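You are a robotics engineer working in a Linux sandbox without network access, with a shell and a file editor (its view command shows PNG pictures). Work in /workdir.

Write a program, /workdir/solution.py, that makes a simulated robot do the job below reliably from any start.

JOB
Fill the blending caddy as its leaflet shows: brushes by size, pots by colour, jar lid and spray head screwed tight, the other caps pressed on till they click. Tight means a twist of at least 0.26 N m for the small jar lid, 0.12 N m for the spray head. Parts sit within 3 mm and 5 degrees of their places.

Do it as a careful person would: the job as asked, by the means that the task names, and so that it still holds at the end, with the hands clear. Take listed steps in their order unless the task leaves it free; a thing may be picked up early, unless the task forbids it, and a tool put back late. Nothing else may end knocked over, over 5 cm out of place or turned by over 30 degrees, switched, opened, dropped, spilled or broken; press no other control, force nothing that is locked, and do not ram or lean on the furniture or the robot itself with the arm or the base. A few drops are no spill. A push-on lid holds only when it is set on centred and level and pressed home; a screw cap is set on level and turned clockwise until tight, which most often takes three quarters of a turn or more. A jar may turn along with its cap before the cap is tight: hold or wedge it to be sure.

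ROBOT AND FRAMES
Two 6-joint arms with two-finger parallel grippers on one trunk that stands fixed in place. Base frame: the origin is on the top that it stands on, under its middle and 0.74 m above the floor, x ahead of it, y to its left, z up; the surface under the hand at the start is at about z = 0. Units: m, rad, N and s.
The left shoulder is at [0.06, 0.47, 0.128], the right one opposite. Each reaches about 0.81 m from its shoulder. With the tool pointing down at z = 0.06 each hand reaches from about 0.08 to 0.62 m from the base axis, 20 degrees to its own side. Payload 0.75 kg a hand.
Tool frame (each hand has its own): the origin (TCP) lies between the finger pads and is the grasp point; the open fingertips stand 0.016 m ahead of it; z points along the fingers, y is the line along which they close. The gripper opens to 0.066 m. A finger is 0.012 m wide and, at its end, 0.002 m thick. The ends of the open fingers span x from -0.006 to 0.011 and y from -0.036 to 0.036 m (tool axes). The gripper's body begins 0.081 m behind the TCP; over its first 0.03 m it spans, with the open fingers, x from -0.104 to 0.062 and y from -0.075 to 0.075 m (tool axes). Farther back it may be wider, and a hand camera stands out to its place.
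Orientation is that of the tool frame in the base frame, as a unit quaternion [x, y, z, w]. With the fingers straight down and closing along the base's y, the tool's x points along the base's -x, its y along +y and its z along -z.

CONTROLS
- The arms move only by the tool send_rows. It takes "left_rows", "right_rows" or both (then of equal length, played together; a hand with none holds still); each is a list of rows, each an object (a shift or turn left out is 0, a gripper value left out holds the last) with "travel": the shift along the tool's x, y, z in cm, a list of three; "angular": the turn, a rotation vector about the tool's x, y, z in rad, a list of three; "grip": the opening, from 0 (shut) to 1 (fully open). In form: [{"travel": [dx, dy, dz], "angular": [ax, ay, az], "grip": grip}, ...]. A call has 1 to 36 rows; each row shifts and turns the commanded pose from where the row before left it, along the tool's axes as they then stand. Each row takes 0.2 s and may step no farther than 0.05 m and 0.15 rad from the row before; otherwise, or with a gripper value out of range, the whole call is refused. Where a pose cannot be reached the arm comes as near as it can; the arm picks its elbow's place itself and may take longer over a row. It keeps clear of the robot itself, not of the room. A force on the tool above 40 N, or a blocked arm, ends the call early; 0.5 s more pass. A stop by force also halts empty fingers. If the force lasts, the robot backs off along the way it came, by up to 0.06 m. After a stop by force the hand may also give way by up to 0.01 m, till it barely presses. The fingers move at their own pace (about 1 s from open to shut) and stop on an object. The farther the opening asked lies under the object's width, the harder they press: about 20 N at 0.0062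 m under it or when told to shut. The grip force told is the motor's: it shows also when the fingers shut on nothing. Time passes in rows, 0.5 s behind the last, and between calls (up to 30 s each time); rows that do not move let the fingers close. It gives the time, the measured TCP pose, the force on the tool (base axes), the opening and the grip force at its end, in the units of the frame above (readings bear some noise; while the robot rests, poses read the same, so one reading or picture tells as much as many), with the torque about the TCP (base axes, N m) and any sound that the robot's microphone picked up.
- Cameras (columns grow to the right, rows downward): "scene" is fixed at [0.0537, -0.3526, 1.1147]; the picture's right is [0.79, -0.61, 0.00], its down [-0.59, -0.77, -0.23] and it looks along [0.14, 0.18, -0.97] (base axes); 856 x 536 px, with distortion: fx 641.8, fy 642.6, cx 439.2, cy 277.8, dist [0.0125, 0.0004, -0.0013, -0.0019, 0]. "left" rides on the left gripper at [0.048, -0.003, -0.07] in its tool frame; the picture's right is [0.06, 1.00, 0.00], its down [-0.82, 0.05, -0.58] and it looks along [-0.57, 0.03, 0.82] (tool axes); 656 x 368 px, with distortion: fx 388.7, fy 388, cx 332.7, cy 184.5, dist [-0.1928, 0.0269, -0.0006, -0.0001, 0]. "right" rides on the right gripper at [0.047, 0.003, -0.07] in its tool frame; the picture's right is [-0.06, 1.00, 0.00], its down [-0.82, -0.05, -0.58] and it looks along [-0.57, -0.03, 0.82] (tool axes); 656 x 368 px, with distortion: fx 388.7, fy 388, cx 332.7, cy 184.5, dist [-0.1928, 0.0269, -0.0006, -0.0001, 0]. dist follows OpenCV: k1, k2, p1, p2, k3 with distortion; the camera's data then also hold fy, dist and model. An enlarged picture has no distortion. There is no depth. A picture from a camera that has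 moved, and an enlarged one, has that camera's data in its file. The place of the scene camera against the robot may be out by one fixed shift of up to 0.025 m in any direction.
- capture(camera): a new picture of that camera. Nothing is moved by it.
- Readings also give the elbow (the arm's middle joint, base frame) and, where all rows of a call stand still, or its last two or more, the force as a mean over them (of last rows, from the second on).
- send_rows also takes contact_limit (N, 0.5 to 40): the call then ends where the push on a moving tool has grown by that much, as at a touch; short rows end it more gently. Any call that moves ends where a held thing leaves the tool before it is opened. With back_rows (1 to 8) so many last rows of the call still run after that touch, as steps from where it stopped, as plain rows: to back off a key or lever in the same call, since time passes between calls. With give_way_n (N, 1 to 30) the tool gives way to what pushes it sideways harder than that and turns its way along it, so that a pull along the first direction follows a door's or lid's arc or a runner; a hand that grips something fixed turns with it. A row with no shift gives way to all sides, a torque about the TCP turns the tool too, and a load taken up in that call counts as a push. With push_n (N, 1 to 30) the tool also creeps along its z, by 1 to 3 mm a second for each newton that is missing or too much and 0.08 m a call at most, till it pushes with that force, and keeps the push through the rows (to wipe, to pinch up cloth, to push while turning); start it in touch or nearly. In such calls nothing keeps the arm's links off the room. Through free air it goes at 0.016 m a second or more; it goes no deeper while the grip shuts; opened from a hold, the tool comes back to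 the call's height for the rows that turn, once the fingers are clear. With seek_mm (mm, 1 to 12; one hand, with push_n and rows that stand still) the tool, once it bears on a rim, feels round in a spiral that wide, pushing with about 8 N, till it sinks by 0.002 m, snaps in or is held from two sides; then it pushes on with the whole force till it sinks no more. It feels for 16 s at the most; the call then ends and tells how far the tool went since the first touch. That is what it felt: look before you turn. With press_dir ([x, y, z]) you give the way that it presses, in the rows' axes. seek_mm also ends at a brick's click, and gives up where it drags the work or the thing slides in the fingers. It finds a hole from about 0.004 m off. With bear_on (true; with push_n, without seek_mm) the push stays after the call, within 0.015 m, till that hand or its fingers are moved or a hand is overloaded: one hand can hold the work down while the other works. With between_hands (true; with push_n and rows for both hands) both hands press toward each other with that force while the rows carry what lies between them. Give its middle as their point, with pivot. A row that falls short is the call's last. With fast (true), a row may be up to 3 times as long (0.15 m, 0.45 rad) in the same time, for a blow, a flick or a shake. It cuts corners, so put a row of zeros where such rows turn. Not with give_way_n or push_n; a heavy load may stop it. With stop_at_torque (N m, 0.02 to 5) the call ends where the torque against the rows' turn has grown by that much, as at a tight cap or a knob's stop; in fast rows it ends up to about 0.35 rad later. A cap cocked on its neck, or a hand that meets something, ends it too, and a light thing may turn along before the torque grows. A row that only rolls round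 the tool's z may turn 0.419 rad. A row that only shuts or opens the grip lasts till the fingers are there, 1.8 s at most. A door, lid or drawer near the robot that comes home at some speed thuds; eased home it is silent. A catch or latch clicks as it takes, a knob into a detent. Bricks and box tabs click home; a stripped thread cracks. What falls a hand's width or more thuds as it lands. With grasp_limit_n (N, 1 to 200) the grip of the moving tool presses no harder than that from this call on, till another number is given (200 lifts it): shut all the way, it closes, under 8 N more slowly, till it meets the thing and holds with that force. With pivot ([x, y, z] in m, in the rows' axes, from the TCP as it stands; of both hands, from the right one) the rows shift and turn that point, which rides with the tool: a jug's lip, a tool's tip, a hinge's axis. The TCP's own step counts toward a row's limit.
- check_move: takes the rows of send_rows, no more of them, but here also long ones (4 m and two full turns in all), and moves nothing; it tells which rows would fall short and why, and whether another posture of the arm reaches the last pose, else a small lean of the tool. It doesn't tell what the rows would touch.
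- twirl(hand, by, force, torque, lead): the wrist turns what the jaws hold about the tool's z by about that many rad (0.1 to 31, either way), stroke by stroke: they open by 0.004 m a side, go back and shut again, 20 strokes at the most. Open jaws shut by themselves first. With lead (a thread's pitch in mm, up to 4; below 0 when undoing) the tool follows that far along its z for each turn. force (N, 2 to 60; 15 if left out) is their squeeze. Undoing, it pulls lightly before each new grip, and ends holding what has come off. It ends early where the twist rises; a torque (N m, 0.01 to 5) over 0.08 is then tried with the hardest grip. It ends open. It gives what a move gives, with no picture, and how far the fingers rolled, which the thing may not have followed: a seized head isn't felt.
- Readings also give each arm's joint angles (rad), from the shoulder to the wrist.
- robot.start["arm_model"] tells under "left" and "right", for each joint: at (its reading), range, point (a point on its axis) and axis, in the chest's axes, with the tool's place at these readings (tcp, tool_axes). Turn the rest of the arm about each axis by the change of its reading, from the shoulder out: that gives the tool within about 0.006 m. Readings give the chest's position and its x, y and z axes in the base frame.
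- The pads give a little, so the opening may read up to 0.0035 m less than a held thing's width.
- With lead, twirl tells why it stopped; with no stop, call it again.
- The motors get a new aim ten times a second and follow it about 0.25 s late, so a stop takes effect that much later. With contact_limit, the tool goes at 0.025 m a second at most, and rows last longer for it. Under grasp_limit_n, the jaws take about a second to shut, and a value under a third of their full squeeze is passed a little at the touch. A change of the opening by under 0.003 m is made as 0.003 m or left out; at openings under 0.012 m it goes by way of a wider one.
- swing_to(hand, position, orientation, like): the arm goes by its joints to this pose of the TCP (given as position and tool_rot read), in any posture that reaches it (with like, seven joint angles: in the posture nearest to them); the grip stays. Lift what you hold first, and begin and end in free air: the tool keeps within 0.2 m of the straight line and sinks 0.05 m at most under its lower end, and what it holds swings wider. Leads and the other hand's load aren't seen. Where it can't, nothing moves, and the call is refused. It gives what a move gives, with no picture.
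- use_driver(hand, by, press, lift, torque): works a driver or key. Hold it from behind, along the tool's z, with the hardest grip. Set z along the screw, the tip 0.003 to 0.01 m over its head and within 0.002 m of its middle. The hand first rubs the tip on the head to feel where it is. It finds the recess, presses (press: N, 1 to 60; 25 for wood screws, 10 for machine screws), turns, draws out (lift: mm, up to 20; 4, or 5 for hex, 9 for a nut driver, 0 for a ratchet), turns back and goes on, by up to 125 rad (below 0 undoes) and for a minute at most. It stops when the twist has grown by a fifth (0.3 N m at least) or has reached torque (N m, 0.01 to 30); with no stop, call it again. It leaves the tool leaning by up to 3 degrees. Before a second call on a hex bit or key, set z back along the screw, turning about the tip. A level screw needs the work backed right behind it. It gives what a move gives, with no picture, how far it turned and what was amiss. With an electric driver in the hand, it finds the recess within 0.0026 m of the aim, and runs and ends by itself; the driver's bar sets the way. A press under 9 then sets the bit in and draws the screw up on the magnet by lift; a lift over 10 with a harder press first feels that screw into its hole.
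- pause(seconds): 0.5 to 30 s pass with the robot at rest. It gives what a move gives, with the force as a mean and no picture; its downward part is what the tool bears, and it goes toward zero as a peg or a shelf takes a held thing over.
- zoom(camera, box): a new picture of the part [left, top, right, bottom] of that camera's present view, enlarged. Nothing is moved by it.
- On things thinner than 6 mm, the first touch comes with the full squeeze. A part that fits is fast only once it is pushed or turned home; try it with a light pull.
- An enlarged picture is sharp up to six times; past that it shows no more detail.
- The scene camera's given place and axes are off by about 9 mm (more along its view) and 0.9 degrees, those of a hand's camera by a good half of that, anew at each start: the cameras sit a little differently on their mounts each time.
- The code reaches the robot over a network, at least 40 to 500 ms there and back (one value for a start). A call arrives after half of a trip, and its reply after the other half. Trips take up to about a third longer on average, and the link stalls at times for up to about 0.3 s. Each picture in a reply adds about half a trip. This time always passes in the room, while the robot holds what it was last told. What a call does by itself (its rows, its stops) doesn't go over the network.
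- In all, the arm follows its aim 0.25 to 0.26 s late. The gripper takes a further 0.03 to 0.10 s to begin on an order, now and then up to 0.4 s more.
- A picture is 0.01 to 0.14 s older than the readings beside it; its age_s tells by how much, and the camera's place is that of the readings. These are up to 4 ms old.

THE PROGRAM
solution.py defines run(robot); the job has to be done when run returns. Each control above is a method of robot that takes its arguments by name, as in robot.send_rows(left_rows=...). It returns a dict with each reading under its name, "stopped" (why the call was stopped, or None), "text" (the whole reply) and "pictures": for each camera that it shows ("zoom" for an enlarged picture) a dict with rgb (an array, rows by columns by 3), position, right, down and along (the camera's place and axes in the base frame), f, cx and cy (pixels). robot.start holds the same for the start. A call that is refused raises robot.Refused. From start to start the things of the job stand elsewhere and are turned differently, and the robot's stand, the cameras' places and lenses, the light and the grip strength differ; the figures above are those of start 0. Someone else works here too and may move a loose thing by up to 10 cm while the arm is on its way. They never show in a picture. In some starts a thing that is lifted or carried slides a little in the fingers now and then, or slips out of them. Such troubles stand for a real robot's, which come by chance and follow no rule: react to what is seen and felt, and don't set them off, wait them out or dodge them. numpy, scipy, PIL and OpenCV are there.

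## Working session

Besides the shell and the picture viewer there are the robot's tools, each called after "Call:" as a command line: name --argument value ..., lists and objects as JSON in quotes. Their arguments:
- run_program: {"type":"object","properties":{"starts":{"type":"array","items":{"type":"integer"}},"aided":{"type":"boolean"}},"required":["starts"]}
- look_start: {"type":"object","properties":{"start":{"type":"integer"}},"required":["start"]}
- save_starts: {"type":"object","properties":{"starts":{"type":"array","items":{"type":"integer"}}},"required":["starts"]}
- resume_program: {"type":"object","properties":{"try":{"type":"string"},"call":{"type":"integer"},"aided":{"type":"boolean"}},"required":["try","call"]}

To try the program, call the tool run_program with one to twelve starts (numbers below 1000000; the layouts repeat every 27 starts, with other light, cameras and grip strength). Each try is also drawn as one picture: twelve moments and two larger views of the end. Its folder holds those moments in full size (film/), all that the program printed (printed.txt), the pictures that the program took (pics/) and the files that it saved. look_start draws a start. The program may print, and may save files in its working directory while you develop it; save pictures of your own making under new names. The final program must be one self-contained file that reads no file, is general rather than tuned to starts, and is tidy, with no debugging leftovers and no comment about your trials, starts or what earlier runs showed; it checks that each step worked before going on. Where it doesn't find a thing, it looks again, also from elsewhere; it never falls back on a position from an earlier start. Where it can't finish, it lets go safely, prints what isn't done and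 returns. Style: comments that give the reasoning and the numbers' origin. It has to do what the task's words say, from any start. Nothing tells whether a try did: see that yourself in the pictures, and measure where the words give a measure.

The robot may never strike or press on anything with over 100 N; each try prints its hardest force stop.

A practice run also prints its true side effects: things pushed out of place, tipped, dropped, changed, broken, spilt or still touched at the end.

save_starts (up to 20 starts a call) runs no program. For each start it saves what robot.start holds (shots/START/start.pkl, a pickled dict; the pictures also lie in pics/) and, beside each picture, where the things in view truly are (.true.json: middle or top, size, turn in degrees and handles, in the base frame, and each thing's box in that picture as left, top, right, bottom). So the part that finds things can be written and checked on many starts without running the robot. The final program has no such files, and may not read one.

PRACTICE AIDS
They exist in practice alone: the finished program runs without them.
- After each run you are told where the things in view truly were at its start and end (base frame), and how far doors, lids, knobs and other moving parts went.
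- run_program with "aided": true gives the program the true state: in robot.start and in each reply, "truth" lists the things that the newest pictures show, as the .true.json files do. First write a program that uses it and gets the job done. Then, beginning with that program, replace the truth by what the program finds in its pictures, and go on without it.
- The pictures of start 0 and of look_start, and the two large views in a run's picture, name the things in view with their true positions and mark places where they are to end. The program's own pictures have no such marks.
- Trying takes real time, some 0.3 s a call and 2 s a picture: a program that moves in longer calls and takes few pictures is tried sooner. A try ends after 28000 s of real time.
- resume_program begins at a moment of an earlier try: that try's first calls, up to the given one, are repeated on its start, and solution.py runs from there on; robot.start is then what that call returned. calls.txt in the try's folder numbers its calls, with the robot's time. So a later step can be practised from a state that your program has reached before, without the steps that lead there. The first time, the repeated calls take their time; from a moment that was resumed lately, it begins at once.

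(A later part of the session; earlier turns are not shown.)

```bash
cd /workdir; cat src/70_cell.py; cat tmp/b5.py; cat dev/e16.py
```

```text
# ------------------------------------------------------------------------------------------------
# The workplace: both arms, what is known about the table, and ways to look at it
# ------------------------------------------------------------------------------------------------

DOWN = turn(1, np.pi)    # fingers down, closing along y, the camera on the side of the shoulder
SWING = 18 * DEG         # how far the long bridge has to be free to swing, should it slip in the fingers


class Workplace:
    def __init__(self, robot):
        self.robot = robot
        self.left, self.right = self.arms = Arm(robot, 'left'), Arm(robot, 'right')
        self.caddy = None
        self.jostled = False    # whether the caddy may have been moved since it was last seen
        self.wall = -0.615      # y of the wall on the right, at its nearest until it has been seen
        self.back_wall = 0.68   # and x of the wall ahead
        # The two leaflets, as near as they may stand until they have been seen.
        self.leaflets = list(shift([[0.46, -0.26, 0], [0.46, -0.6, 0], [0.52, 0.46, 0]]) @ turn(1, LEAFLET.LEAN))
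        self.parts = leaflet_parts()
        self.block = Part('block', BLOCK)
        self.stocked = False    # whether the arms are calibrated and the things on the table found
        self.clutter = None     # points on whatever else lies on the table
        self.views = []         # the survey pictures
        self.sightings = []
        self.random = np.random.default_rng(0)

    def other(self, arm):
        return self.left if arm is self.right else self.right

    def furniture(self):
        """The fixed things in the arms' way: the walls with the towel rail, and the robot's mast and
        arm bases. Those are 15 to 20 mm larger than they look, since the robot stops that far from itself."""
        world = np.eye(4)
        solids = [box(world, [-1, -1.5, -1], [1.5, self.wall, 1]), box(world, [self.back_wall, -1.5, -1], [1.5, 1.5, 1]),
                  rod([0.005, self.wall + 0.07, 0.366], [-0.5, self.wall + 0.07, 0.366], 0.01),
                  rod([0, 0, 0], [0, 0, 0.08], 0.07), rod([0, 0, 0.03], [-0.15, 0, 0.55], 0.045),
                  rod([-0.11, 0, 0.56], [-0.11, 0, 0.78], 0.09)]
        for arm in self.arms:
            solids += [box(arm.shoulder, [-0.2, -0.125, -0.128], [0, 0.125, -0.045]),
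                       Solid(arm.shoulder @ shift(-0.087 * Z), [0.119, 0.119, 0.042], True),
                       Solid(arm.shoulder, [0.085, 0.085, 0.065], True)]
        return solids + [solid.at(pose) for pose in self.leaflets for solid in LEAFLET.bulk]

    def things(self, *without):
        """The caddy and the parts that stand or lie somewhere."""
        solids = [solid.at(self.caddy) for solid in CADDY.bulk] if CADDY not in without else []
        return solids + [solid for part in (self.block, *self.parts.values()) if part not in without for solid in part.solids()]

    def obstacles(self, arm, *without):
        solids = self.furniture() + arm_solids(self.other(arm))
        if not self.stocked:
            # Until the parts are found, the whole table counts as covered up to the tallest of them.
            return solids + [box(np.eye(4), [-0.1, -0.8, 0], [0.7, 0.8, 0.115])]
        return solids + self.things(*without)

    def laden_space(self, part, hold, grasp, pose):
        """The room for an arm with a part in its hand. What is open at the top has to stay upright."""
        swings = about(PAD, turn(1, [-SWING, 0, SWING] if part.shape is BRIDGE else [0]))
        cargo = np.vstack([solid.at(swung @ grasp).balls() for solid in part.shape.bulk for swung in swings])
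        upright = part.shape in (*VESSELS, BRIDGE) and pose[2, 2] > 0.9
        return Space(hold.arm, self.obstacles(hold.arm, part), hold.width, cargo, grasp[:3, 2] if upright else None)

    def space(self, arm, opening=0):
        """The room for an arm as it is, or with its fingers opened farther."""
        if arm.held is None:
            return Space(arm, self.obstacles(arm), max(arm.opening, opening))
        return self.laden_space(arm.held, arm.hold, arm.grasp, arm.tool @ arm.grasp)

    def seat_of(self, part):
        return self.caddy @ part.seat

    def move_caddy(self, pose):
        for part in self.parts.values():
            if part.seated and part.pose is not None:
                part.pose = pose @ inverse(self.caddy) @ part.pose
        self.caddy = pose

    @contextlib.contextmanager
    def imagined(self, poses=(), parked=None):
        """For planning: some parts elsewhere, or an arm out of the way."""
        poses = dict(poses)
        before = {part: part.pose for part in poses}, parked and parked.readings
        for part, pose in poses.items():
            part.pose = pose
        if parked:
            parked.readings = self.parking(parked) - parked.offsets
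        try:
            yield
        finally:
            for part, pose in before[0].items():
                part.pose = pose
            if parked:
                parked.readings = before[1]

    def go(self, arm, angles, opening=None):
        """Take an arm through free air to a posture."""
        margin = 0.012 if self.stocked else 0.025
        arm.follow(*self.space(arm, opening or 0).route(arm.angles, angles, margin), opening=opening)

    def parking(self, arm):
        """Out of the other arm's way, in front of its own shoulder."""
        return arm.angles_for(shift([0.34, 0.48 if arm is self.left else -0.46, 0.34]) @ DOWN)

    def park(self, arm):
        if span(arm.angles, self.parking(arm)) > 0.05:
            self.go(arm, self.parking(arm))

    def picture(self, arm):
        return View(self.robot.capture(camera=arm.name)['pictures'][arm.name], arm)

    def viewpoints(self, arm, targets, distances, tilts):
        """Random free postures that aim the arm's camera at one of some points, from within a range
        of distances and of tilts from plumb (deg)."""
        distance, tilt, side, roll = self.random.uniform([distances[0], tilts[0], 0, 0],
                                                         [distances[1], tilts[1], 360, 360], (4000, 4)).T
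        cameras = (shift(self.random.choice(targets, len(side))) @ turn(2, side * DEG) @ turn(1, np.pi - tilt * DEG)
                   @ turn(2, roll * DEG) @ shift(-distance[:, None] * Z))
        angles = arm.angles_for(cameras @ inverse(arm.mount))
        with self.imagined(parked=self.other(arm)):
            free = self.space(arm, FULL_OPENING).room(angles) > 0.028
        return angles[free & (arm.ease(angles) > 0.3) & (cameras[:, 0, 3] > 0)]

    def tour(self, arm, postures):
        """Pictures from these postures, the nearest first. Open fingers hide the least."""
        postures = list(postures)
        if postures:
            self.park(self.other(arm))
        while postures:
            try:
                self.go(arm, postures.pop(np.argmin(span(np.array(postures), arm.angles))), FULL_OPENING)
            except Trouble as trouble:
                print(f'A picture is left out: {trouble}.')
            else:
                yield self.picture(arm)

    def outlooks(self, targets, distances, tilts):
        """Viewpoints of both arms: whose they are, the postures, the rays from the targets to the
        camera, and which targets are in its picture."""
        found = []
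        for arm in self.arms:
            postures = self.viewpoints(arm, targets, distances, tilts)
            cameras, arm.lens.pose = arm.tool_at(postures) @ arm.mount, np.eye(4)
            found.append((np.full(len(postures), arm), postures, cameras[:, None, :3, 3] - targets,
                          arm.lens.shows(arm.lens.pixels(moved(inverse(cameras), targets))[0])))
        return (np.concatenate(column) for column in zip(*found))

    def visit(self, arms, postures):
        views = [view for arm in self.arms for view in self.tour(arm, postures[arms == arm])]
        if not views:
            raise Trouble('no camera gets a view')
        return views

    def look_over(self, places, count, distances):
        """Pictures that together show these places as often and as closely as so many can."""
        arms, postures, rays, shown = self.outlooks(places, distances, (0, 45))
        worth = shown * np.minimum(distances[0] * rays[..., 2] / length(rays) ** 2, 0.8)
        need, chosen = np.ones(len(places)), []
        for _ in range(min(count, len(postures))):
            chosen.append(np.argmax(worth @ need))
            need *= 1 - 0.8 * worth[chosen[-1]]
            worth[span(postures, postures[chosen[-1]]) < 0.06] = 0
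        return self.visit(arms[chosen], postures[chosen])

    def look_round(self, parts, count):
        """Pictures that show some standing parts clearly, from sides as unlike each other as can be."""
        points = np.vstack([moved(part.pose, np.outer([0.3, 0.65, 1], part.shape.top * Z)) for part in parts])
        arms, postures, rays, shown = self.outlooks(points, (0.2, 0.32), (30, 70))
        shown &= ~hidden(points, points + rays, self.things(*parts))
        worth, sides, chosen = shown / np.sqrt(length(rays)), unit(rays[..., :2]), []
        for _ in range(min(count, len(postures))):
            chosen.append(worth.sum(1).argmax())
            worth *= 1 - 0.9 * shown[chosen[-1]] * np.sum(sides * sides[chosen[-1]], -1) ** 2
        return self.visit(arms[chosen], postures[chosen])

    def survey(self):
        """Pictures of the whole table from above, leaving out where the arms and the leaflet stand."""
        places = grid(*(np.arange(low + 0.04, high, 0.04) for low, high in zip(*TABLE)), [0])
        x, y, _ = places.T
        return self.look_over(places[((x > 0.16) | (abs(y) < 0.36)) & ((x < 0.56) | (y > -0.3))], 24, (0.3, 0.42))

    def calibrate(self):
        """Look at the caddy from many postures of each arm, and work out how the readings are off."""
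        self.views = self.survey()
        for arm in self.arms:
            # For finding edges, the bright end of the pictures will do as the table's colour.
            arm.white = np.percentile([view.rgb[::8, ::8] for view in self.views if view.arm is arm], 80, (0, 1, 2))
        guesses = sorted(((*search_caddy(view), view) for view in self.views), key=lambda guess: -guess[0])
        for _, self.caddy, view in guesses:
            if self.note(view, 0.036):
                break
        else:
            raise Trouble('the caddy is not in sight')
        others = [other for other in self.views if other is not view]
        for arm, count in ((self.right, 11), (self.left, 7)):
            pool = self.viewpoints(arm, self.caddy[None, :3, 3], (0.21, 0.3), (0, 48))
            # Postures as unlike each other as can be.
            chosen = [pool[np.argmin(span(pool, arm.angles))]]
            while len(chosen) < count:
                apart = length((pool[:, None] - np.array(chosen)) * [2, 1.5, 1.5, 1, 1.5, 0.5]).min(1)
                chosen.append(pool[apart.argmax()])
            for view in self.tour(arm, chosen):
                self.views.append(view)
                self.note(view, 0.144 if sum(one.arm is arm for one in self.sightings) < 3 else 0.048)
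        for view in others:
            view.place()
            self.note(view, 0.024)
        for view in self.views:
            view.place()
        for arm in self.arms:
            arm.white = table_colour([view for view in self.views if view.arm is arm], self.caddy)

    def note(self, view, slack):
        """Add a picture to the calibration if it shows the caddy, with the camera's aim off by up to slack."""
        fit = sight_caddy(view, self.caddy, slack)
        if fit is not None:
            self.sightings.append(Sighting(view, fit))
            self.caddy = adjust(self.arms, self.sightings, self.caddy)
        return fit is not None

    def identify(self, relief, parts, bar=0.25):
        """Give some parts the poses at which they match best; no two share a place. It tells which were found."""
        caddy, others = CADDY.bulk[0].at(self.caddy), self.furniture() + self.things(CADDY, *parts)
        off_caddy = relief.beside([caddy], 5 * MM)
        floors = [(0, off_caddy & relief.beside(others, 5 * MM), 16),
                  (CADDY.TOP, ~off_caddy & relief.beside(others, CADDY.TOP + 5 * MM), 4)]
        guesses = {shape: [guess for height, allowed, count in floors
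                           for attitudes in [shape.attitudes] + (shape.falls if self.stocked else [])
                           for guess in relief.guesses(shape, shift(height * Z) @ attitudes, allowed, count)]
                   for shape in {part.shape for part in parts}}
        candidates, found = [], []
        for part in parts:
            poses = likeliest(relief.views, part, guesses[part.shape])
            if part.shape is SPRAY_HEAD and self.block.pose is not None:
                poses.append(self.block.pose @ shift(BLOCK.top * Z))
            if isinstance(part.shape, Brush) and self.parts['bridge'].seated:
                stands = self.seat_of(part) @ Brush.stands
                poses.append(stands[likeness(relief.views, part, stands).argmax()])
            if part.pose is not None:
                poses.append(part.pose)
            candidates += [(*match(relief.views, part, pose, self.things(*parts)), part) for pose in poses]
        for merit, pose, part in sorted(candidates, key=lambda one: -(one[0] or 0)):
            if (merit or 0) > bar and part not in found:
                solids = [solid.at(pose) for solid in part.shape.bulk]
                if not any(overlap(solids, other.solids()) for other in found):
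                    part.pose, part.lost = pose, False
                    found.append(part)
        return found

    def take_stock(self):
        """Find the leaflets and all parts in the survey pictures."""
        right, left = find_leaflet(self.views, -0.6, -0.27), find_leaflet(self.views, 0.43, 0.6)
        # The left one is out of the survey's sight if it stands farther left than 0.57 m.
        self.leaflets = (self.leaflets[:2] if right is None else [right]) + [
            shift([0.52, 0.57, 0]) @ turn(1, LEAFLET.LEAN) if left is None else left]
        # Their lower edges are at least 0.2 m from the wall behind them.
        self.back_wall = max([self.back_wall] + [pose[0, 3] + 0.2 for pose in (right, left) if pose is not None])
        relief, nearest, self.wall = Relief(self.views, *TABLE), self.wall, TABLE[0][1]
        self.identify(relief, [self.block])
        found = self.identify(relief, list(self.parts.values()))
        # The brushes' rack stands by the wall, the last one's middle at least 0.035 m from it.
        self.wall = relief.wall(min([nearest] + [spot(part.pose, 0.11 * Z)[1] - 0.035 for part in self.parts.values()
                                                 if isinstance(part.shape, Brush) and not part.lost]))
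        # Little of the rack shows between the brushes, so their own places stand for it.
        rack = [solid.balls()[:, :2] for part in found if isinstance(part.shape, Brush) for solid in part.solids()]
        self.clutter = np.vstack([relief.clutter(self.things())] + rack)
        self.stocked = True
        self.find_mouth(found)

    def review(self, views, low, high, bar):
        """Find the lost parts on a piece of the table. The others there are checked first: they may
        have been moved too, and must not be mistaken for the lost ones."""
        loose = [part for part in self.parts.values() if not part.seated]
        for part in loose:
            if not part.lost and np.all((part.pose[:2, 3] > low) & (part.pose[:2, 3] < high)):
                merit, _ = match(views, part, part.pose, self.things(part))
                part.lost = merit is not None and merit < 0.25
        self.find_mouth(self.identify(Relief(views, low, high), [part for part in loose if part.lost], bar))

    def search(self, part):
        """Look for a part round where it was last, and then all over the table."""
        if part.pose is not None:
            centre = spot(part.pose, part.shape.top / 2 * Z) * [1, 1, 0]
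            views = self.look_over(centre + grid(*[np.linspace(-0.11, 0.11, 7)] * 2, [0]), 8, (0.25, 0.38))
            self.review(views, centre[:2] - 0.16, centre[:2] + 0.16, 0.3)
        if part.lost:
            # Another part may have been taken for it, so all are told apart anew.
            for other in self.parts.values():
                other.lost = not other.seated
            self.review(self.survey(), *TABLE, 0.25)
        if part.lost:
            raise Trouble(f'the {part.name} is nowhere to be seen')

    def fit_caddy(self, views, pose):
        """The caddy near a pose, with what stands in it."""
        carry = pose @ inverse(self.caddy)
        blockers = [solid.at(carry) if part.seated else solid for part in self.parts.values() for solid in part.solids()]
        return Fit(views, CADDY, pose, [1e-4, 1e-4, 0.02, 3 * MM, 3 * MM, 0.4 * MM], (10, 6, 4, 3, 2), blockers)

    def find_caddy(self):
        """Look whether the caddy is still where it was, and else within 0.15 m and 40 degrees of that."""
        centre = self.caddy[:3, 3] * [1, 1, 0]
        views = self.look_over(centre + grid(*[np.linspace(-0.15, 0.15, 7)] * 2, [0]), 5, (0.28, 0.4))
        fits = [self.fit_caddy(views, self.caddy)]
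        if fits[0].share < 0.6:
            relief = Relief(views, centre[:2] - 0.33, centre[:2] + 0.33)
            attitudes = turn(2, heading(self.caddy[:3, 0]) + np.arange(-40, 41, 1.5) * DEG)
            guesses = relief.guesses(CADDY, attitudes, length(relief.plan.cells - centre[:2]) < 0.15, 3)
            fits += [self.fit_caddy(views, pose) for _, pose in guesses]
        best = max(fits, key=lambda fit: fit.share)
        if best.share < 0.35:
            raise Trouble('the caddy is not in sight')
        self.move_caddy(best.pose)
        self.jostled = False

    def find_mouth(self, found):
        """The overcap looks the same both ways round from the side; seen along it, its mouth is dark."""
        part = self.parts['overcap']
        if part not in found:
            return
        middle = spot(part.pose, part.shape.top / 2 * Z)[None]
        arms, postures, rays, _ = self.outlooks(middle, (0.15, 0.3), (25, 55))
        rays = rays[:, 0]
        clear = ~hidden(middle + 0.01 * circle(4)[:, None], middle + rays, self.things(part)).any(0)
        best = np.argsort(-abs(unit(rays) @ part.pose[:3, 2]) - clear)[:1]
        poses = part.pose @ part.shape.doubles
        with contextlib.suppress(Trouble):
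            part.pose = poses[likeness(self.visit(arms[best], postures[best]), part, poses).argmax()]


from b3 import *
P=dict(tau=.02,wid=1.0,step=.15,ln=1.0,tan=.8,blur=1,side=2.4,k=1)
for a in sys.argv[1:]:
    if '=' in a: k,v=a.split('='); P[k]=float(v)
def bristle_end(view, shape, seat):
    top, reach = spot(seat, shape.top * Z), shape.radius + 0.016
    plan = Plan(top[:2] - reach, top[:2] + reach, P['step'] * MM)
    image, shown = plan.redraw(view, top[2]); logs = np.log(image + 10)
    rough = length(np.dstack(np.gradient(cv2.GaussianBlur(logs[..., 0], (0, 0), P['blur']))))
    even = (np.clip((logs[..., 0] - logs[..., 2]) / P['tan'], 0, 1) / (1 + (rough / P['tau']) ** 2) * shown).astype(np.float32)
    n = int(shape.radius / plan.step) + 2; cells = grid(*[np.arange(-n, n + 1) * plan.step] * 2).reshape(2 * n + 1, 2 * n + 1, 2)
    def match(angle):
        local = cells @ turn(2, angle)[:2, :2] / [P['ln'] * shape.radius, P['wid'] * MM]
        strip = np.clip((1 - np.sum(abs(local) ** 3, -1) ** (1 / 3)) * 6 + 0.5, 0, 1)
        scores = cv2.matchTemplate(even, np.float32(strip / strip.sum()), cv2.TM_CCORR)
        aside = np.rint(turn(2, angle)[:2, 1] * P['side'] * MM / plan.step).astype(int)
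        scores = scores - P['k'] * np.maximum(np.roll(scores, aside, (0, 1)), np.roll(scores, -aside, (0, 1)))
        at = np.unravel_index(scores.argmax(), scores.shape)
        return scores.max(), angle, plan.cells[at[0] + n, at[1] + n]
    best = max((match(a) for a in np.arange(0, 180, 4) * DEG), key=lambda m: m[0])
    return max((match(a) for a in best[1] + np.arange(-4, 4.1, .5) * DEG), key=lambda m: m[0]), even
rows=[]; ims=[]; t0=time.time()
for t in tops():
    v=t['v']; arm=v.arm; arm.readings,arm.opening=v.readings,v.opening; z=View(t['zoom'],arm); part=leaflet_parts()[t['name']]
    cf=Fit([v],CADDY,t['caddy'],[1e-4, 1e-4, 0.004, 1.2 * MM, 1.2 * MM, 0.4 * MM], (6, 4, 3, 2),[s.at(t['pose']) for s in part.shape.bulk]+[s.at(t['caddy']@leaflet_parts()['bridge'].seat) for s in BRIDGE.bulk],shift(v.tool[:3,3]*[1,1,0]))
    seat=cf.pose@part.seat; (s,a,p),even=bristle_end(z,part.shape,seat)
    off=spot(inverse(seat),[*p,0])[:2]; yaw=((a-heading(seat[:3,0]))/DEG+90)%180-90
    rows.append((t['run'],t['name'][:3],s,yaw,t['yaw'],*off*1e3,t['tilt'],cf.count,*(seat-t['caddy']@part.seat)[:2,3]*1e3)); ims.append(cv2.resize(np.uint8(np.dstack([even]*3)*255),(160,160),interpolation=cv2.INTER_AREA))
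if '-v' in sys.argv:
    for a,b in zip(rows[::2],rows[1::2]): print(a[0],a[1],'sc %.2f %.2f'%(a[2],b[2]),'yaw %.1f %.1f true %.1f'%(a[3],b[3],b[4]),'top (%.1f %.1f) (%.1f %.1f) tilt %d %d'%(*a[5:7],*b[5:7],a[7],b[7]),'caddy %d %d (%.1f %.1f)'%(a[8],b[8],*a[9:]))
    save_im('m.png',ims,10)
e=np.array([r[3]-r[4] for r in rows]); print(P,'rms %.2f max %.1f'%(np.sqrt(np.mean(e**2)),abs(e).max()),'min score %.2f'%min(r[2] for r in rows),'%.0fs'%(time.time()-t0))
TOPS = []
def top_look(w, part):
    top = spot(part.pose, part.shape.top * Z)
    for dist, tilt in ((.15, 4), (.2, 8)):
        arms, postures, rays, shown = w.outlooks(top[None], (dist - .01, dist + .01), (0, tilt))
        if not len(arms): say('no top view', dist); continue
        cost = np.array([span(p, a.angles) - a.ease(p) for a, p in zip(arms, postures)]); i = cost.argmin(); arm = arms[i]
        v = w.visit(arms[[i]], postures[[i]])[0]; px = v.pixels(top)[0]
        r = G.robot.zoom(camera=arm.name, box=[int(px[0] - 82), int(px[1] - 46), int(px[0] + 82), int(px[1] + 46)])
        TOPS.append(dict(name=part.name, view=freeze(v), zoom=r['pictures']['zoom'], truth=dict(G.truth), caddy=w.caddy, pose=part.pose)); say('top', part.name, arm.name, len(arms))
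    pickle.dump(TOPS, open('tops.pkl', 'wb'))
def fill(w):
    rng = np.random.default_rng(int(w.caddy[0, 3] * 1e6))
    for part in w.to_do()[:6]:
        if isinstance(part.shape, Brush): part.seat = part.seat @ turn(2, rng.uniform(-12, 12) * DEG)
        for _ in range(3):
            if not part.seated: w.attempt(w.install, part)
        if isinstance(part.shape, Brush) and part.seated: top_look(w, part)
    raise Trouble('enough')
Job.fill = fill
Job.stage = lambda w, part: None
```

```bash
cd /workdir; cat src/30_view.py; cat src/65_relief.py
```

```text
# ------------------------------------------------------------------------------------------------
# Pictures, and fitting the edges of a known shape to them
# ------------------------------------------------------------------------------------------------

def stated_camera(picture):
    pose = shift(picture['position'])
    left, _, right = np.linalg.svd(np.array([picture['right'], picture['down'], picture['along']]).T)
    pose[:3, :3] = left @ right
    return pose


def finger_section(z, opening):
    """The x range and the inner and outer y of a finger, a wedge, at this z of the tool frame."""
    back = 0.016 - z
    return (-0.004 - 0.213 * back, 0.009 + 0.373 * back,
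            opening / 2, opening / 2 + np.minimum(0.002 + 0.386 * back, 0.024))


class Lens:
    """What a camera shows from a pose."""

    def __init__(self, picture):
        self.size = np.array(picture['rgb'].shape[1::-1])
        self.focal = np.array([picture['f'], picture.get('fy', picture['f'])])
        self.centre = np.array([picture['cx'], picture['cy']])
        self.dist = picture.get('dist', [0] * 5)
        self.pose = stated_camera(picture)

    @property
    def eye(self):
        return self.pose[:3, 3]

    def pixels(self, points):
        """Pixel and depth of points of the world. Far outside the picture the lens model is capped."""
        local = (points - self.eye) @ self.pose[:3, :3]
        depth = local[..., 2]
        x, y = (local[..., axis] / np.maximum(depth, 1e-4) for axis in (0, 1))
        k1, k2, p1, p2, _ = self.dist
        r2 = np.minimum(x * x + y * y, 2.2)
        gain = 1 + k1 * r2 + k2 * r2 * r2
        skew = 2 * np.clip(p1 * y + p2 * x, -0.01, 0.01)
        bent = np.stack([x * (gain + skew) + p2 * r2, y * (gain + skew) + p1 * r2], -1)
        return np.clip(self.centre + self.focal * bent, -2e4, 2e4), depth

    def on_level(self, pixels, height):
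        """The points at a height that these pixels show."""
        matrix = np.array([[self.focal[0], 0, self.centre[0]], [0, self.focal[1], self.centre[1]], [0, 0, 1]])
        flat = cv2.undistortPointsIter(np.array(pixels, float).reshape(-1, 1, 2), matrix, np.array(self.dist, float),
                                       None, None, (cv2.TERM_CRITERIA_COUNT, 30, 0))[:, 0]
        rays = np.c_[flat, np.ones(len(flat))] @ self.pose[:3, :3].T
        return self.eye + rays * ((height - self.eye[2]) / rays[:, 2:])


class View(Lens):
    """A picture of a hand camera, with the true place of the camera."""

    def __init__(self, picture, arm):
        super().__init__(picture)
        self.rgb = np.ascontiguousarray(picture['rgb'][..., :3])
        self.stated = self.pose
        self.arm, self.readings, self.opening = arm, arm.readings, arm.opening
        self.place()

    def place(self):
        """Work out the camera's true pose from the arm's present calibration."""
        arm = self.arm
        self.pose = (arm.tool_at(arm.true_angles(self.readings)) @ inverse(arm.stated_tool(self.readings))
                     @ self.stated @ arm.mount_error)
        self.tool = self.pose @ inverse(arm.mount)
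        self.fingers = np.zeros(self.rgb.shape[:2], np.uint8)
        # Each finger in slices, its outer face narrower than its inner one, and the slide behind it.
        slices = [[[x, y, z + MM] for y, top in ((inner - 0.6 * MM + 0.06 * (0.016 - z), high), (outer, 0.0124 - 0.21 * z))
                   for x in (low - MM, top + MM)]
                  for z in np.linspace(0.016, -0.056, 7) for low, high, inner, outer in [finger_section(z, self.opening)]]
        bodies = [np.vstack(pair) for pair in zip(slices, slices[1:])]
        bodies.append(grid([-0.02, 0.0285], self.opening / 2 + np.linspace(0.01, 0.06, 6), [-0.06, -0.045]))
        for side, body in itertools.product((-1, 1), bodies):
            pixels, depth = self.pixels(moved(self.tool, body * [1, side, 1]))
            if np.sum(depth > 0.005) > 2:
                cv2.fillConvexPoly(self.fingers, cv2.convexHull(np.rint(pixels[depth > 0.005]).astype(np.int32)), 1)

    def shows(self, pixels):
        """Whether pixels lie in the picture and beside the fingers."""
        index = np.clip(np.rint(pixels).astype(int), 0, self.size - 1)
        return np.all((pixels > 2) & (pixels < self.size - 3), -1) & (self.fingers[index[..., 1], index[..., 0]] == 0)

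    def smooth(self, blur):
        """The picture with the bare table as a grey of 170, whatever the camera's gain and cast."""
        return cv2.GaussianBlur(self.rgb.astype(np.float32), (0, 0), blur) * (170 / self.arm.white).astype(np.float32)


def sample(image, pixels):
    """Values of an image between its pixels."""
    flat = pixels.reshape(-1, 2).astype(np.float32)
    flat = np.vstack([flat, np.zeros((1024 - len(flat) % 1024, 2), np.float32)]).reshape(-1, 1024, 2)
    values = cv2.remap(image, flat, None, cv2.INTER_LINEAR, borderMode=cv2.BORDER_REPLICATE)
    return values.reshape((-1,) + image.shape[2:])[:pixels.size // 2].reshape(pixels.shape[:-1] + image.shape[2:])


def hidden(points, eye, solids):
    """Whether one of some solids lies between points and an eye. What they just stand on doesn't count."""
    ends = np.array(np.broadcast_arrays(points + 1.5 * MM * unit(eye - points), eye))
    low, high = ends.reshape(-1, 3).min(0, initial=9), ends.reshape(-1, 3).max(0, initial=-9)
    behind = np.zeros(ends.shape[1:-1], bool)
    for solid in solids:
        if np.all((solid.low < high) & (solid.high > low)):
            behind |= solid.crosses(ends)
    return behind


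class Edges:
    """Points on the edges of a shape, with the edge's direction there.

    sense is 1 where the picture has to be darker on the left of the edge, and 0 where it may be
    either. group tells the edges apart.
    """

    def __init__(self, pieces):
        self.points = np.vstack([piece[0] for piece in pieces])
        self.along = np.vstack([np.broadcast_to(piece[1], np.shape(piece[0])) for piece in pieces])
        self.sense = np.concatenate([np.full(len(piece[0]), piece[2]) for piece in pieces])
        self.group = np.concatenate([np.full(len(piece[0]), index) for index, piece in enumerate(pieces)])

    def only(self, keep):
        some = copy.copy(self)
        some.points, some.along, some.sense, some.group = (values[keep] for values in (self.points, self.along, self.sense, self.group))
        return some

    def seen_from(self, view, pose):
        """Pixels, the direction across the edge in the picture, and which points are in the picture."""
        pixels, depth = view.pixels(moved(pose, self.points))
        ahead = unit(view.pixels(moved(pose, self.points + 1e-4 * self.along))[0] - pixels)
        return pixels, np.stack([-ahead[..., 1], ahead[..., 0]], -1), view.shows(pixels) & (depth > 0.02)


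def open_edges(view, shape, pose, blockers):
    """The edges of a shape that neither it nor other solids hide from a camera."""
    edges = shape.edges(spot(inverse(pose), view.eye))
    return edges.only(~hidden(moved(pose, edges.points), view.eye, blockers))


def contrast(before, after, sense):
    """How much of an edge lies between two colours, whatever the brightness of the picture."""
    change = (after - before) / (0.5 * (after + before).mean(-1, keepdims=True) + 20)
    return np.where(sense > 0, change.mean(-1), np.sqrt(np.mean(change ** 2, -1)))


def score_poses(view, edges, poses, blur, toll=0):
    """For each pose, how many of the edge points lie on an edge of the picture. With a toll on each
    point in view, a pose gains nothing by merely bringing more of them into the picture."""
    image = view.smooth(blur)
    scores = []
    for first in range(0, len(poses), 1000):
        pixels, across, visible = edges.seen_from(view, poses[first:first + 1000])
        strength = contrast(sample(image, pixels - blur * across), sample(image, pixels + blur * across),
                            edges.sense)
        scores.append(np.sum((np.tanh(strength / 0.1) - toll) * visible, 1))
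    return np.concatenate(scores)


class Fit:
    """The pose of a shape that puts its edges on those of some pictures.

    spread says how far the pose may be from the one given: turns about and shifts along the
    axes of a frame, the shape's own if none is given. reaches (pixels) go from coarse to fine.
    A round part may look thicker or thinner than it is by its slack, as the light falls. That
    growth is fitted too, or it would be taken for a shift along the line of sight.
    """

    def __init__(self, views, shape, pose, spread, reaches, blockers=(), frame=None):
        self.pose, self.growth, self.blockers = pose, 0, blockers
        carry = np.eye(4) if frame is None else inverse(pose) @ frame
        ways = untwist(carry @ twist(np.diag(spread) * 1e-3) @ inverse(carry)) * 1e3
        prior = np.linalg.inv(block_diag(ways.T @ ways, shape.slack ** 2) + 1e-12 * np.eye(7))
        images = [view.smooth(0.7) for view in views]

        def search(reach):
            found = [self.search(view, image, shape, reach) for view, image in zip(views, images)]
            return (np.concatenate(column) for column in zip(*found))

        for reach in reaches:
            slope, offsets, strengths = search(reach)
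            drift = np.r_[untwist(inverse(pose) @ self.pose), self.growth]
            step = np.zeros(7)
            for width in np.geomspace(reach, max(reach / 4, 0.5), 6):
                misses = offsets - (slope @ step)[:, None]
                merit = np.tanh(strengths / 0.08) / (1 + (misses / width) ** 2) ** 2
                pick = np.arange(len(merit)), merit.argmax(1)
                # Edges are found to about half a pixel. Their errors are much alike along an edge,
                # so that any number of points counts for no more than 20 a picture.
                weights = merit[pick] / 0.5 ** 2 / (1 + merit[pick].sum() / (20 * len(views)))
                information = slope.T @ (slope * weights[:, None]) + prior
                step = np.linalg.solve(information, slope.T @ (weights * offsets[pick]) - prior @ drift)
            self.pose, self.growth = self.pose @ twist(step[:6]), self.growth + step[6]
        # A point counts as a hit as far as it lies on a clear edge with no much clearer one beside it.
        _, offsets, strengths = search(5)
        here = np.max(strengths * np.clip(2 - abs(offsets) / 0.8, 0, 1), 1, initial=0)
        self.hits = np.tanh(here / 0.04) * np.minimum(here / (0.6 * strengths[:, 0] + 1e-9), 1)
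        self.count = self.hits.sum()
        self.share = self.count / max(len(self.hits), 1)
        self.covariance = np.linalg.inv(information)[:6, :6]

    def search(self, view, image, shape, reach):
        """Look across each edge for the three clearest changes of colour. It tells how each point
        moves across its edge with the pose, and how far off and how clear the changes are."""
        edges = open_edges(view, shape, self.pose, self.blockers)
        outward = unit(edges.points * [1, 1, 0])
        edges.points = edges.points + self.growth * outward
        pixels, across, visible = edges.seen_from(view, self.pose)
        points, pixels, across = edges.points[visible], pixels[visible], across[visible]
        if not len(points):
            return np.zeros((0, 7)), np.zeros((0, 3)), np.zeros((0, 3))
        gradient = np.stack([np.sum((view.pixels(moved(self.pose, points + 1e-5 * axis))[0] - pixels) * across, 1)
                             for axis in np.eye(3)], 1) / 1e-5
        steps = np.arange(-reach - 1.5, reach + 1.6, 0.5)
        line = pixels[:, None] + steps[:, None] * across[:, None]
        aside = across[:, None, ::-1] * [1, -1]
        colours = sum(sample(image, line + side * aside) for side in (-1.2, 0, 1.2)) / 3
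        strength = contrast(colours[:, :-2], colours[:, 2:], edges.sense[visible, None])
        before, peak, after = strength[:, :-2], strength[:, 1:-1], strength[:, 2:]
        offsets = steps[2:-2] + 0.25 * (after - before) / np.maximum(2 * peak - before - after, 1e-6)
        floor = np.maximum(0.018, 0.2 * strength.max(1, keepdims=True))
        peak = np.where((peak >= before) & (peak > after) & (peak > floor), peak, 0)
        best = np.argsort(-peak, 1)[:, :3]
        strengths = np.take_along_axis(peak, best, 1)
        slope = np.c_[np.cross(points, gradient), gradient, np.sum(gradient * outward[visible], 1)]
        return slope, np.take_along_axis(offsets, best, 1) * (strengths > 0), strengths


def fit_around(views, shape, pose, frame, offsets, spread, blockers=()):
    """Fit a shape that may be further off than Fit can see: try it at many offsets (turns and shifts
    in a frame) and refine the likeliest. Another pose has to match clearly better than the given one."""
    poses = frame @ twist(offsets) @ inverse(frame) @ pose
    ends = moved(poses, np.array([shape.bottom * Z, shape.top * Z, 0.02 * X]))
    scores = sum(score_poses(view, open_edges(view, shape, pose, blockers), poses, 3, 0.5) for view in views)
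    costs = 0.1 * length(offsets / (abs(offsets).max(0) + 1e-9))    # small offsets are the likelier ones
    scores -= 2 * abs(scores.max()) * costs
    best = Fit(views, shape, pose, spread, (10, 6, 4, 3, 2), blockers=blockers, frame=frame)
    least, bar = best.count + 2, best.share + 0.1
    for _ in range(3):
        index = scores.argmax()
        scores[length(ends - ends[index]).max(1) < 4 * MM] = -np.inf
        fit = Fit(views, shape, poses[index], 2 * np.array(spread), (6, 4, 3, 2), blockers=blockers, frame=frame)
        if fit.count > least and fit.share - costs[index] > bar:
            best, bar = fit, fit.share - costs[index]
    return best


class Plan:
    """A level piece of the world, to redraw pictures on as if seen from straight above."""

    def __init__(self, low, high, step):
        self.low, self.step = np.array(low, float), step
        xs, ys = (np.arange(a, b, step) for a, b in zip(low, high))
        self.shape = len(xs), len(ys)
        self.cells = grid(xs, ys).reshape(self.shape + (2,))

    def redraw(self, view, height):
        """The picture on the plane at this height, and where it shows that plane."""
        pixels, depth = view.pixels(np.dstack([self.cells, np.full(self.shape, height)]))
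        image = cv2.remap(view.smooth(0.5), pixels.astype(np.float32), None, cv2.INTER_LINEAR)
        return image, view.shows(pixels) & (depth > 0.02)


class Relief:
    """What some pictures agree on, level by level over a piece of the table.

    Redrawn on the level that it lies on, an edge falls at the same place in all pictures, and on
    any other level it is smeared out. So a shape is where its edges meet edges on their own levels.
    """

    STEP, LEVEL, MARGIN = 2.5 * MM, 6 * MM, 72    # the margin, in cells, holds half the caddy
    DIRECTIONS = 8
    ONE = 4000    # pictures are kept as whole numbers, to save memory

    def __init__(self, views, low, high):
        self.views, self.plan = views, Plan(low, high, self.STEP)
        self.levels, self.sheets = {}, []
        for view in views:
            # Out to 50 degrees from plumb, in cells fine enough for the dip tube.
            reach = 1.2 * view.eye[2]
            fine = Plan(view.eye[:2] - reach, view.eye[:2] + reach, self.STEP / 2)
            image, seen = fine.redraw(view, 0)
            cosine, sine, seen = edge_directions(image, seen, 0.6)
            weight = np.maximum(1 - (length(fine.cells - view.eye[:2]) / reach) ** 2, 0) * 0.3 / view.eye[2]
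            sheet = cv2.GaussianBlur((np.dstack([cosine, sine, seen]) * weight[..., None]).astype(np.float32), (0, 0), 1)
            j, i, columns, rows = cv2.boundingRect(np.uint8(sheet[..., 2] > 0))
            if rows:
                self.sheets.append((view.eye, fine.cells[i, j].copy(), np.int16(sheet[i:i + rows, j:j + columns] * self.ONE)))

    def fused(self, height):
        """The edge directions that the pictures agree on at a height."""
        total = np.zeros(self.plan.shape + (3,), np.float32)
        for eye, low, sheet in self.sheets:
            # From one level to another, a picture only grows or shrinks about the camera's foot.
            scale = eye[2] / (eye[2] - height)
            corner = (eye[:2] + scale * (self.plan.low - eye[:2]) - low) / (self.STEP / 2)
            warp = np.c_[np.eye(2) * scale * 2, corner[::-1]]
            total += cv2.warpAffine(sheet, warp, self.plan.shape[::-1], flags=cv2.INTER_LINEAR | cv2.WARP_INVERSE_MAP)
        return total[..., :2] / (total[..., 2:] + 0.3 * self.ONE)

    def level(self, index):
        """For each direction, how much of an edge runs that way in each cell, in hundredths."""
        if index not in self.levels:
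            angles = 2 * np.pi * np.arange(self.DIRECTIONS) / self.DIRECTIONS
            ways = -np.stack([np.cos(angles), np.sin(angles)]).astype(np.float32)
            layers = np.moveaxis(np.int16(np.rint(self.fused(index * self.LEVEL) @ ways * 100)), 2, 0)
            self.levels[index] = np.pad(layers, [(0, 0), (self.MARGIN,) * 2, (self.MARGIN,) * 2])
        return self.levels[index]

    def votes(self, shape, attitude, window):
        """For each cell of a window (first column and row, and how many), how well the edges of a
        shape match if it is there."""
        edges = shape.edges(spot(inverse(attitude), Z))
        points, along = moved(attitude, edges.points), edges.along @ attitude[:3, :3].T
        level = np.flatnonzero(abs(along[:, 2]) < 0.6)
        level = level[np.linspace(0, len(level) - 1, min(len(level), 70)).astype(int)]
        cells = np.rint(points[level] / [self.STEP, self.STEP, self.LEVEL]).astype(int)
        cells[:, :2] += np.array(window[1::-1]) + self.MARGIN
        ways = np.rint(heading(along[level]) / np.pi * self.DIRECTIONS).astype(int) % self.DIRECTIONS
        total = np.zeros(window[:1:-1], np.int16)
        for (i, j, index), way in zip(cells, ways):
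            total += self.level(index)[way, i:i + total.shape[0], j:j + total.shape[1]]
        return total / np.float32(100 * len(level))

    def guesses(self, shape, attitudes, allowed, count):
        """The best matching poses of a shape in the allowed cells, with their votes."""
        if not allowed.any():
            return []
        j, i, columns, rows = window = cv2.boundingRect(np.uint8(allowed))
        best, which = np.zeros((rows, columns), np.float32), np.zeros((rows, columns), int)
        for index, attitude in enumerate(attitudes):
            votes = self.votes(shape, attitude, window)
            which[votes > best] = index
            best = np.maximum(best, votes)
        best *= allowed[i:i + rows, j:j + columns] & (best == cv2.dilate(best, np.ones((9, 9), np.uint8)))
        return [(best[a, b], shift([*self.plan.cells[i + a, j + b], 0]) @ attitudes[which[a, b]])
                for a, b in zip(*np.unravel_index(np.argsort(-best, None)[:count], best.shape)) if best[a, b] > 0]

    def beside(self, solids, height, margin=3 * MM):
        """The cells that lie outside some solids at a height."""
        cells = np.dstack([self.plan.cells, np.full(self.plan.shape, height)])
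        return np.all([solid.distance(cells) > margin for solid in solids], 0)

    def wall(self, beyond):
        """The y of the wall's foot: the clearest long edge beyond some y, or that y if there is none."""
        ahead = self.level(0)[0, self.MARGIN:-self.MARGIN, self.MARGIN:-self.MARGIN].mean(0)
        ys = self.plan.cells[0, :, 1]
        return ys[np.argmax(ahead * (ys < beyond))] if np.any(ahead[ys < beyond] > 14) else beyond

    def clutter(self, known):
        """Points on the outlines of low things other than the known ones. Stains are shorter than 20 mm."""
        edges = np.max([length(self.fused(index * self.LEVEL)) for index in range(3)], 0) > 0.3
        edges &= self.beside(known, 5 * MM, 12 * MM)
        _, labels, boxes, _ = cv2.connectedComponentsWithStats(np.uint8(edges))
        return self.plan.cells[edges & (boxes[:, 2:4].max(1) * self.STEP > 0.019)[labels]]


def corners_of(shape, pose):
    return moved(pose, np.vstack([solid.corners for solid in shape.bulk]))


def best_views(views, shape, pose, count):
    """The pictures that show the most of a shape, and from nearest."""
    corners = corners_of(shape, pose)
    shown = np.array([np.mean(view.shows(view.pixels(corners)[0])) for view in views])
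    worth = shown ** 2 / length(np.array([view.eye for view in views]) - corners.mean(0))
    return [views[index] for index in np.argsort(-worth)[:count] if shown[index] > 0.4]


def resting_freedom(shape, pose):
    """The frame and the spread for fitting a thing that rests on something."""
    tilt = 0.002 if pose[2, 2] > 0.99 else 0.02
    return shift(spot(pose, (shape.bottom + shape.top) / 2 * Z)), [tilt, tilt, 1.5 * MM / shape.reach, 3 * MM, 3 * MM, 1.2 * MM]


def patch_colours(views, patch, poses, blockers):
    """For each pose, the colours that pictures show on a patch, which are clipped, and how well they show it."""
    points, facing = moved(poses, patch[0]), patch[1] @ np.swapaxes(poses[..., :3, :3], -1, -2)
    values, colours, shown = [], [], []
    for view in views:
        pixels = view.pixels(points)[0]
        values.append(sample(view.rgb, pixels))
        colours.append(np.log(values[-1] / view.arm.white + 0.03))
        shown.append((view.shows(pixels) & ~hidden(points, view.eye, blockers))
                     * np.clip(np.sum(unit(view.eye - points) * facing, -1) / 0.3 - 0.4, 0, 1))
    return np.concatenate(colours, -2), np.concatenate(values, -2) > CLIPPED, np.concatenate(shown, -1)


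def likeness(views, part, poses, blockers=(), unseen=0.5):
    """From 1 down to 0, how well the colours suit a part at each pose; unseen is what a patch
    counts that no picture shows. Hue varies far less than brightness."""
    total = 1
    for patch, colour in zip(part.shape.patches, part.colours):
        colours, clipped, shown = patch_colours(views, patch, poses, blockers)
        off = colours - colour
        off += clipped * np.minimum(off.max(-1, keepdims=True) - off, 0.3)    # they may be that much brighter
        suits = 1 / (1 + (off.mean(-1) / 0.6) ** 2 + (off.std(-1) / (0.06 + 0.25 * colour.std())) ** 2)
        total = total * (np.sum(suits * shown, -1) + 2 * unseen) / (np.sum(shown, -1) + 2)
    return total


def merit_of(fit, views, part, unseen=0.5):
    """The share of a part's edges that are there, times the likeness of its colours. It is 0.3 to
    0.9 for the part itself, and as a rule under 0.25 for anything but another of the parts."""
    return fit.share * likeness(views, part, fit.pose, fit.blockers, unseen) ** (1 / len(part.colours))


def match(views, part, pose, blockers):
    """Fit a part near a pose. It gives the merit and the pose; the merit is None if no picture shows the place."""
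    near = best_views(views, part.shape, pose, 12)
    if not near:
        return None, pose
    frame, spread = resting_freedom(part.shape, pose)
    fit = Fit(near[:4], part.shape, pose, spread, (7, 4, 3, 2), blockers, frame)
    return merit_of(fit, near, part), fit.pose


def likeliest(views, part, guesses):
    """The three poses for a part that votes and colours speak most for."""
    shape, ranked = part.shape, []
    for votes, pose in guesses:
        near = best_views(views, shape, pose, 12)
        if near:
            suits = likeness(near, part, pose @ shape.doubles)
            ranked.append((votes * suits.max(), pose @ shape.doubles[suits.argmax()]))
    return [pose for _, pose in sorted(ranked, key=lambda one: -one[0])[:3]]


def overlap(solids, others):
    """Whether the middle of one of some solids lies in one of the others, or the other way round."""
    return any(a.distance(b.pose[:3, 3]) < 0 or b.distance(a.pose[:3, 3]) < 0 for a in solids for b in others)


def find_leaflet(views, low, high):
    """The pose of a leaflet that faces the robot, with its middle between two y. None if not seen."""
    foot = grid([0.53], np.linspace(low - 0.2, high + 0.2, 15), [0])
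    sheet, views = Leaflet(-np.sign(low)), [view for view in views if view.shows(view.pixels(foot)[0]).any()]
    if not views:
        return None
    poses = shift(grid(np.arange(0.44, 0.6, 4 * MM), np.arange(low, high, 4 * MM), [4 * MM])) @ turn(1, LEAFLET.LEAN)
    pose = poses[sum(score_poses(view, sheet.outline, poses, 2) for view in views).argmax()]
    fit = Fit(views, sheet, pose, [0.004, 0.01, 0.01, 4 * MM, 4 * MM, 2 * MM], (7, 4, 3, 2))
    return fit.pose if fit.share > 0.45 and fit.count > 25 else None
```

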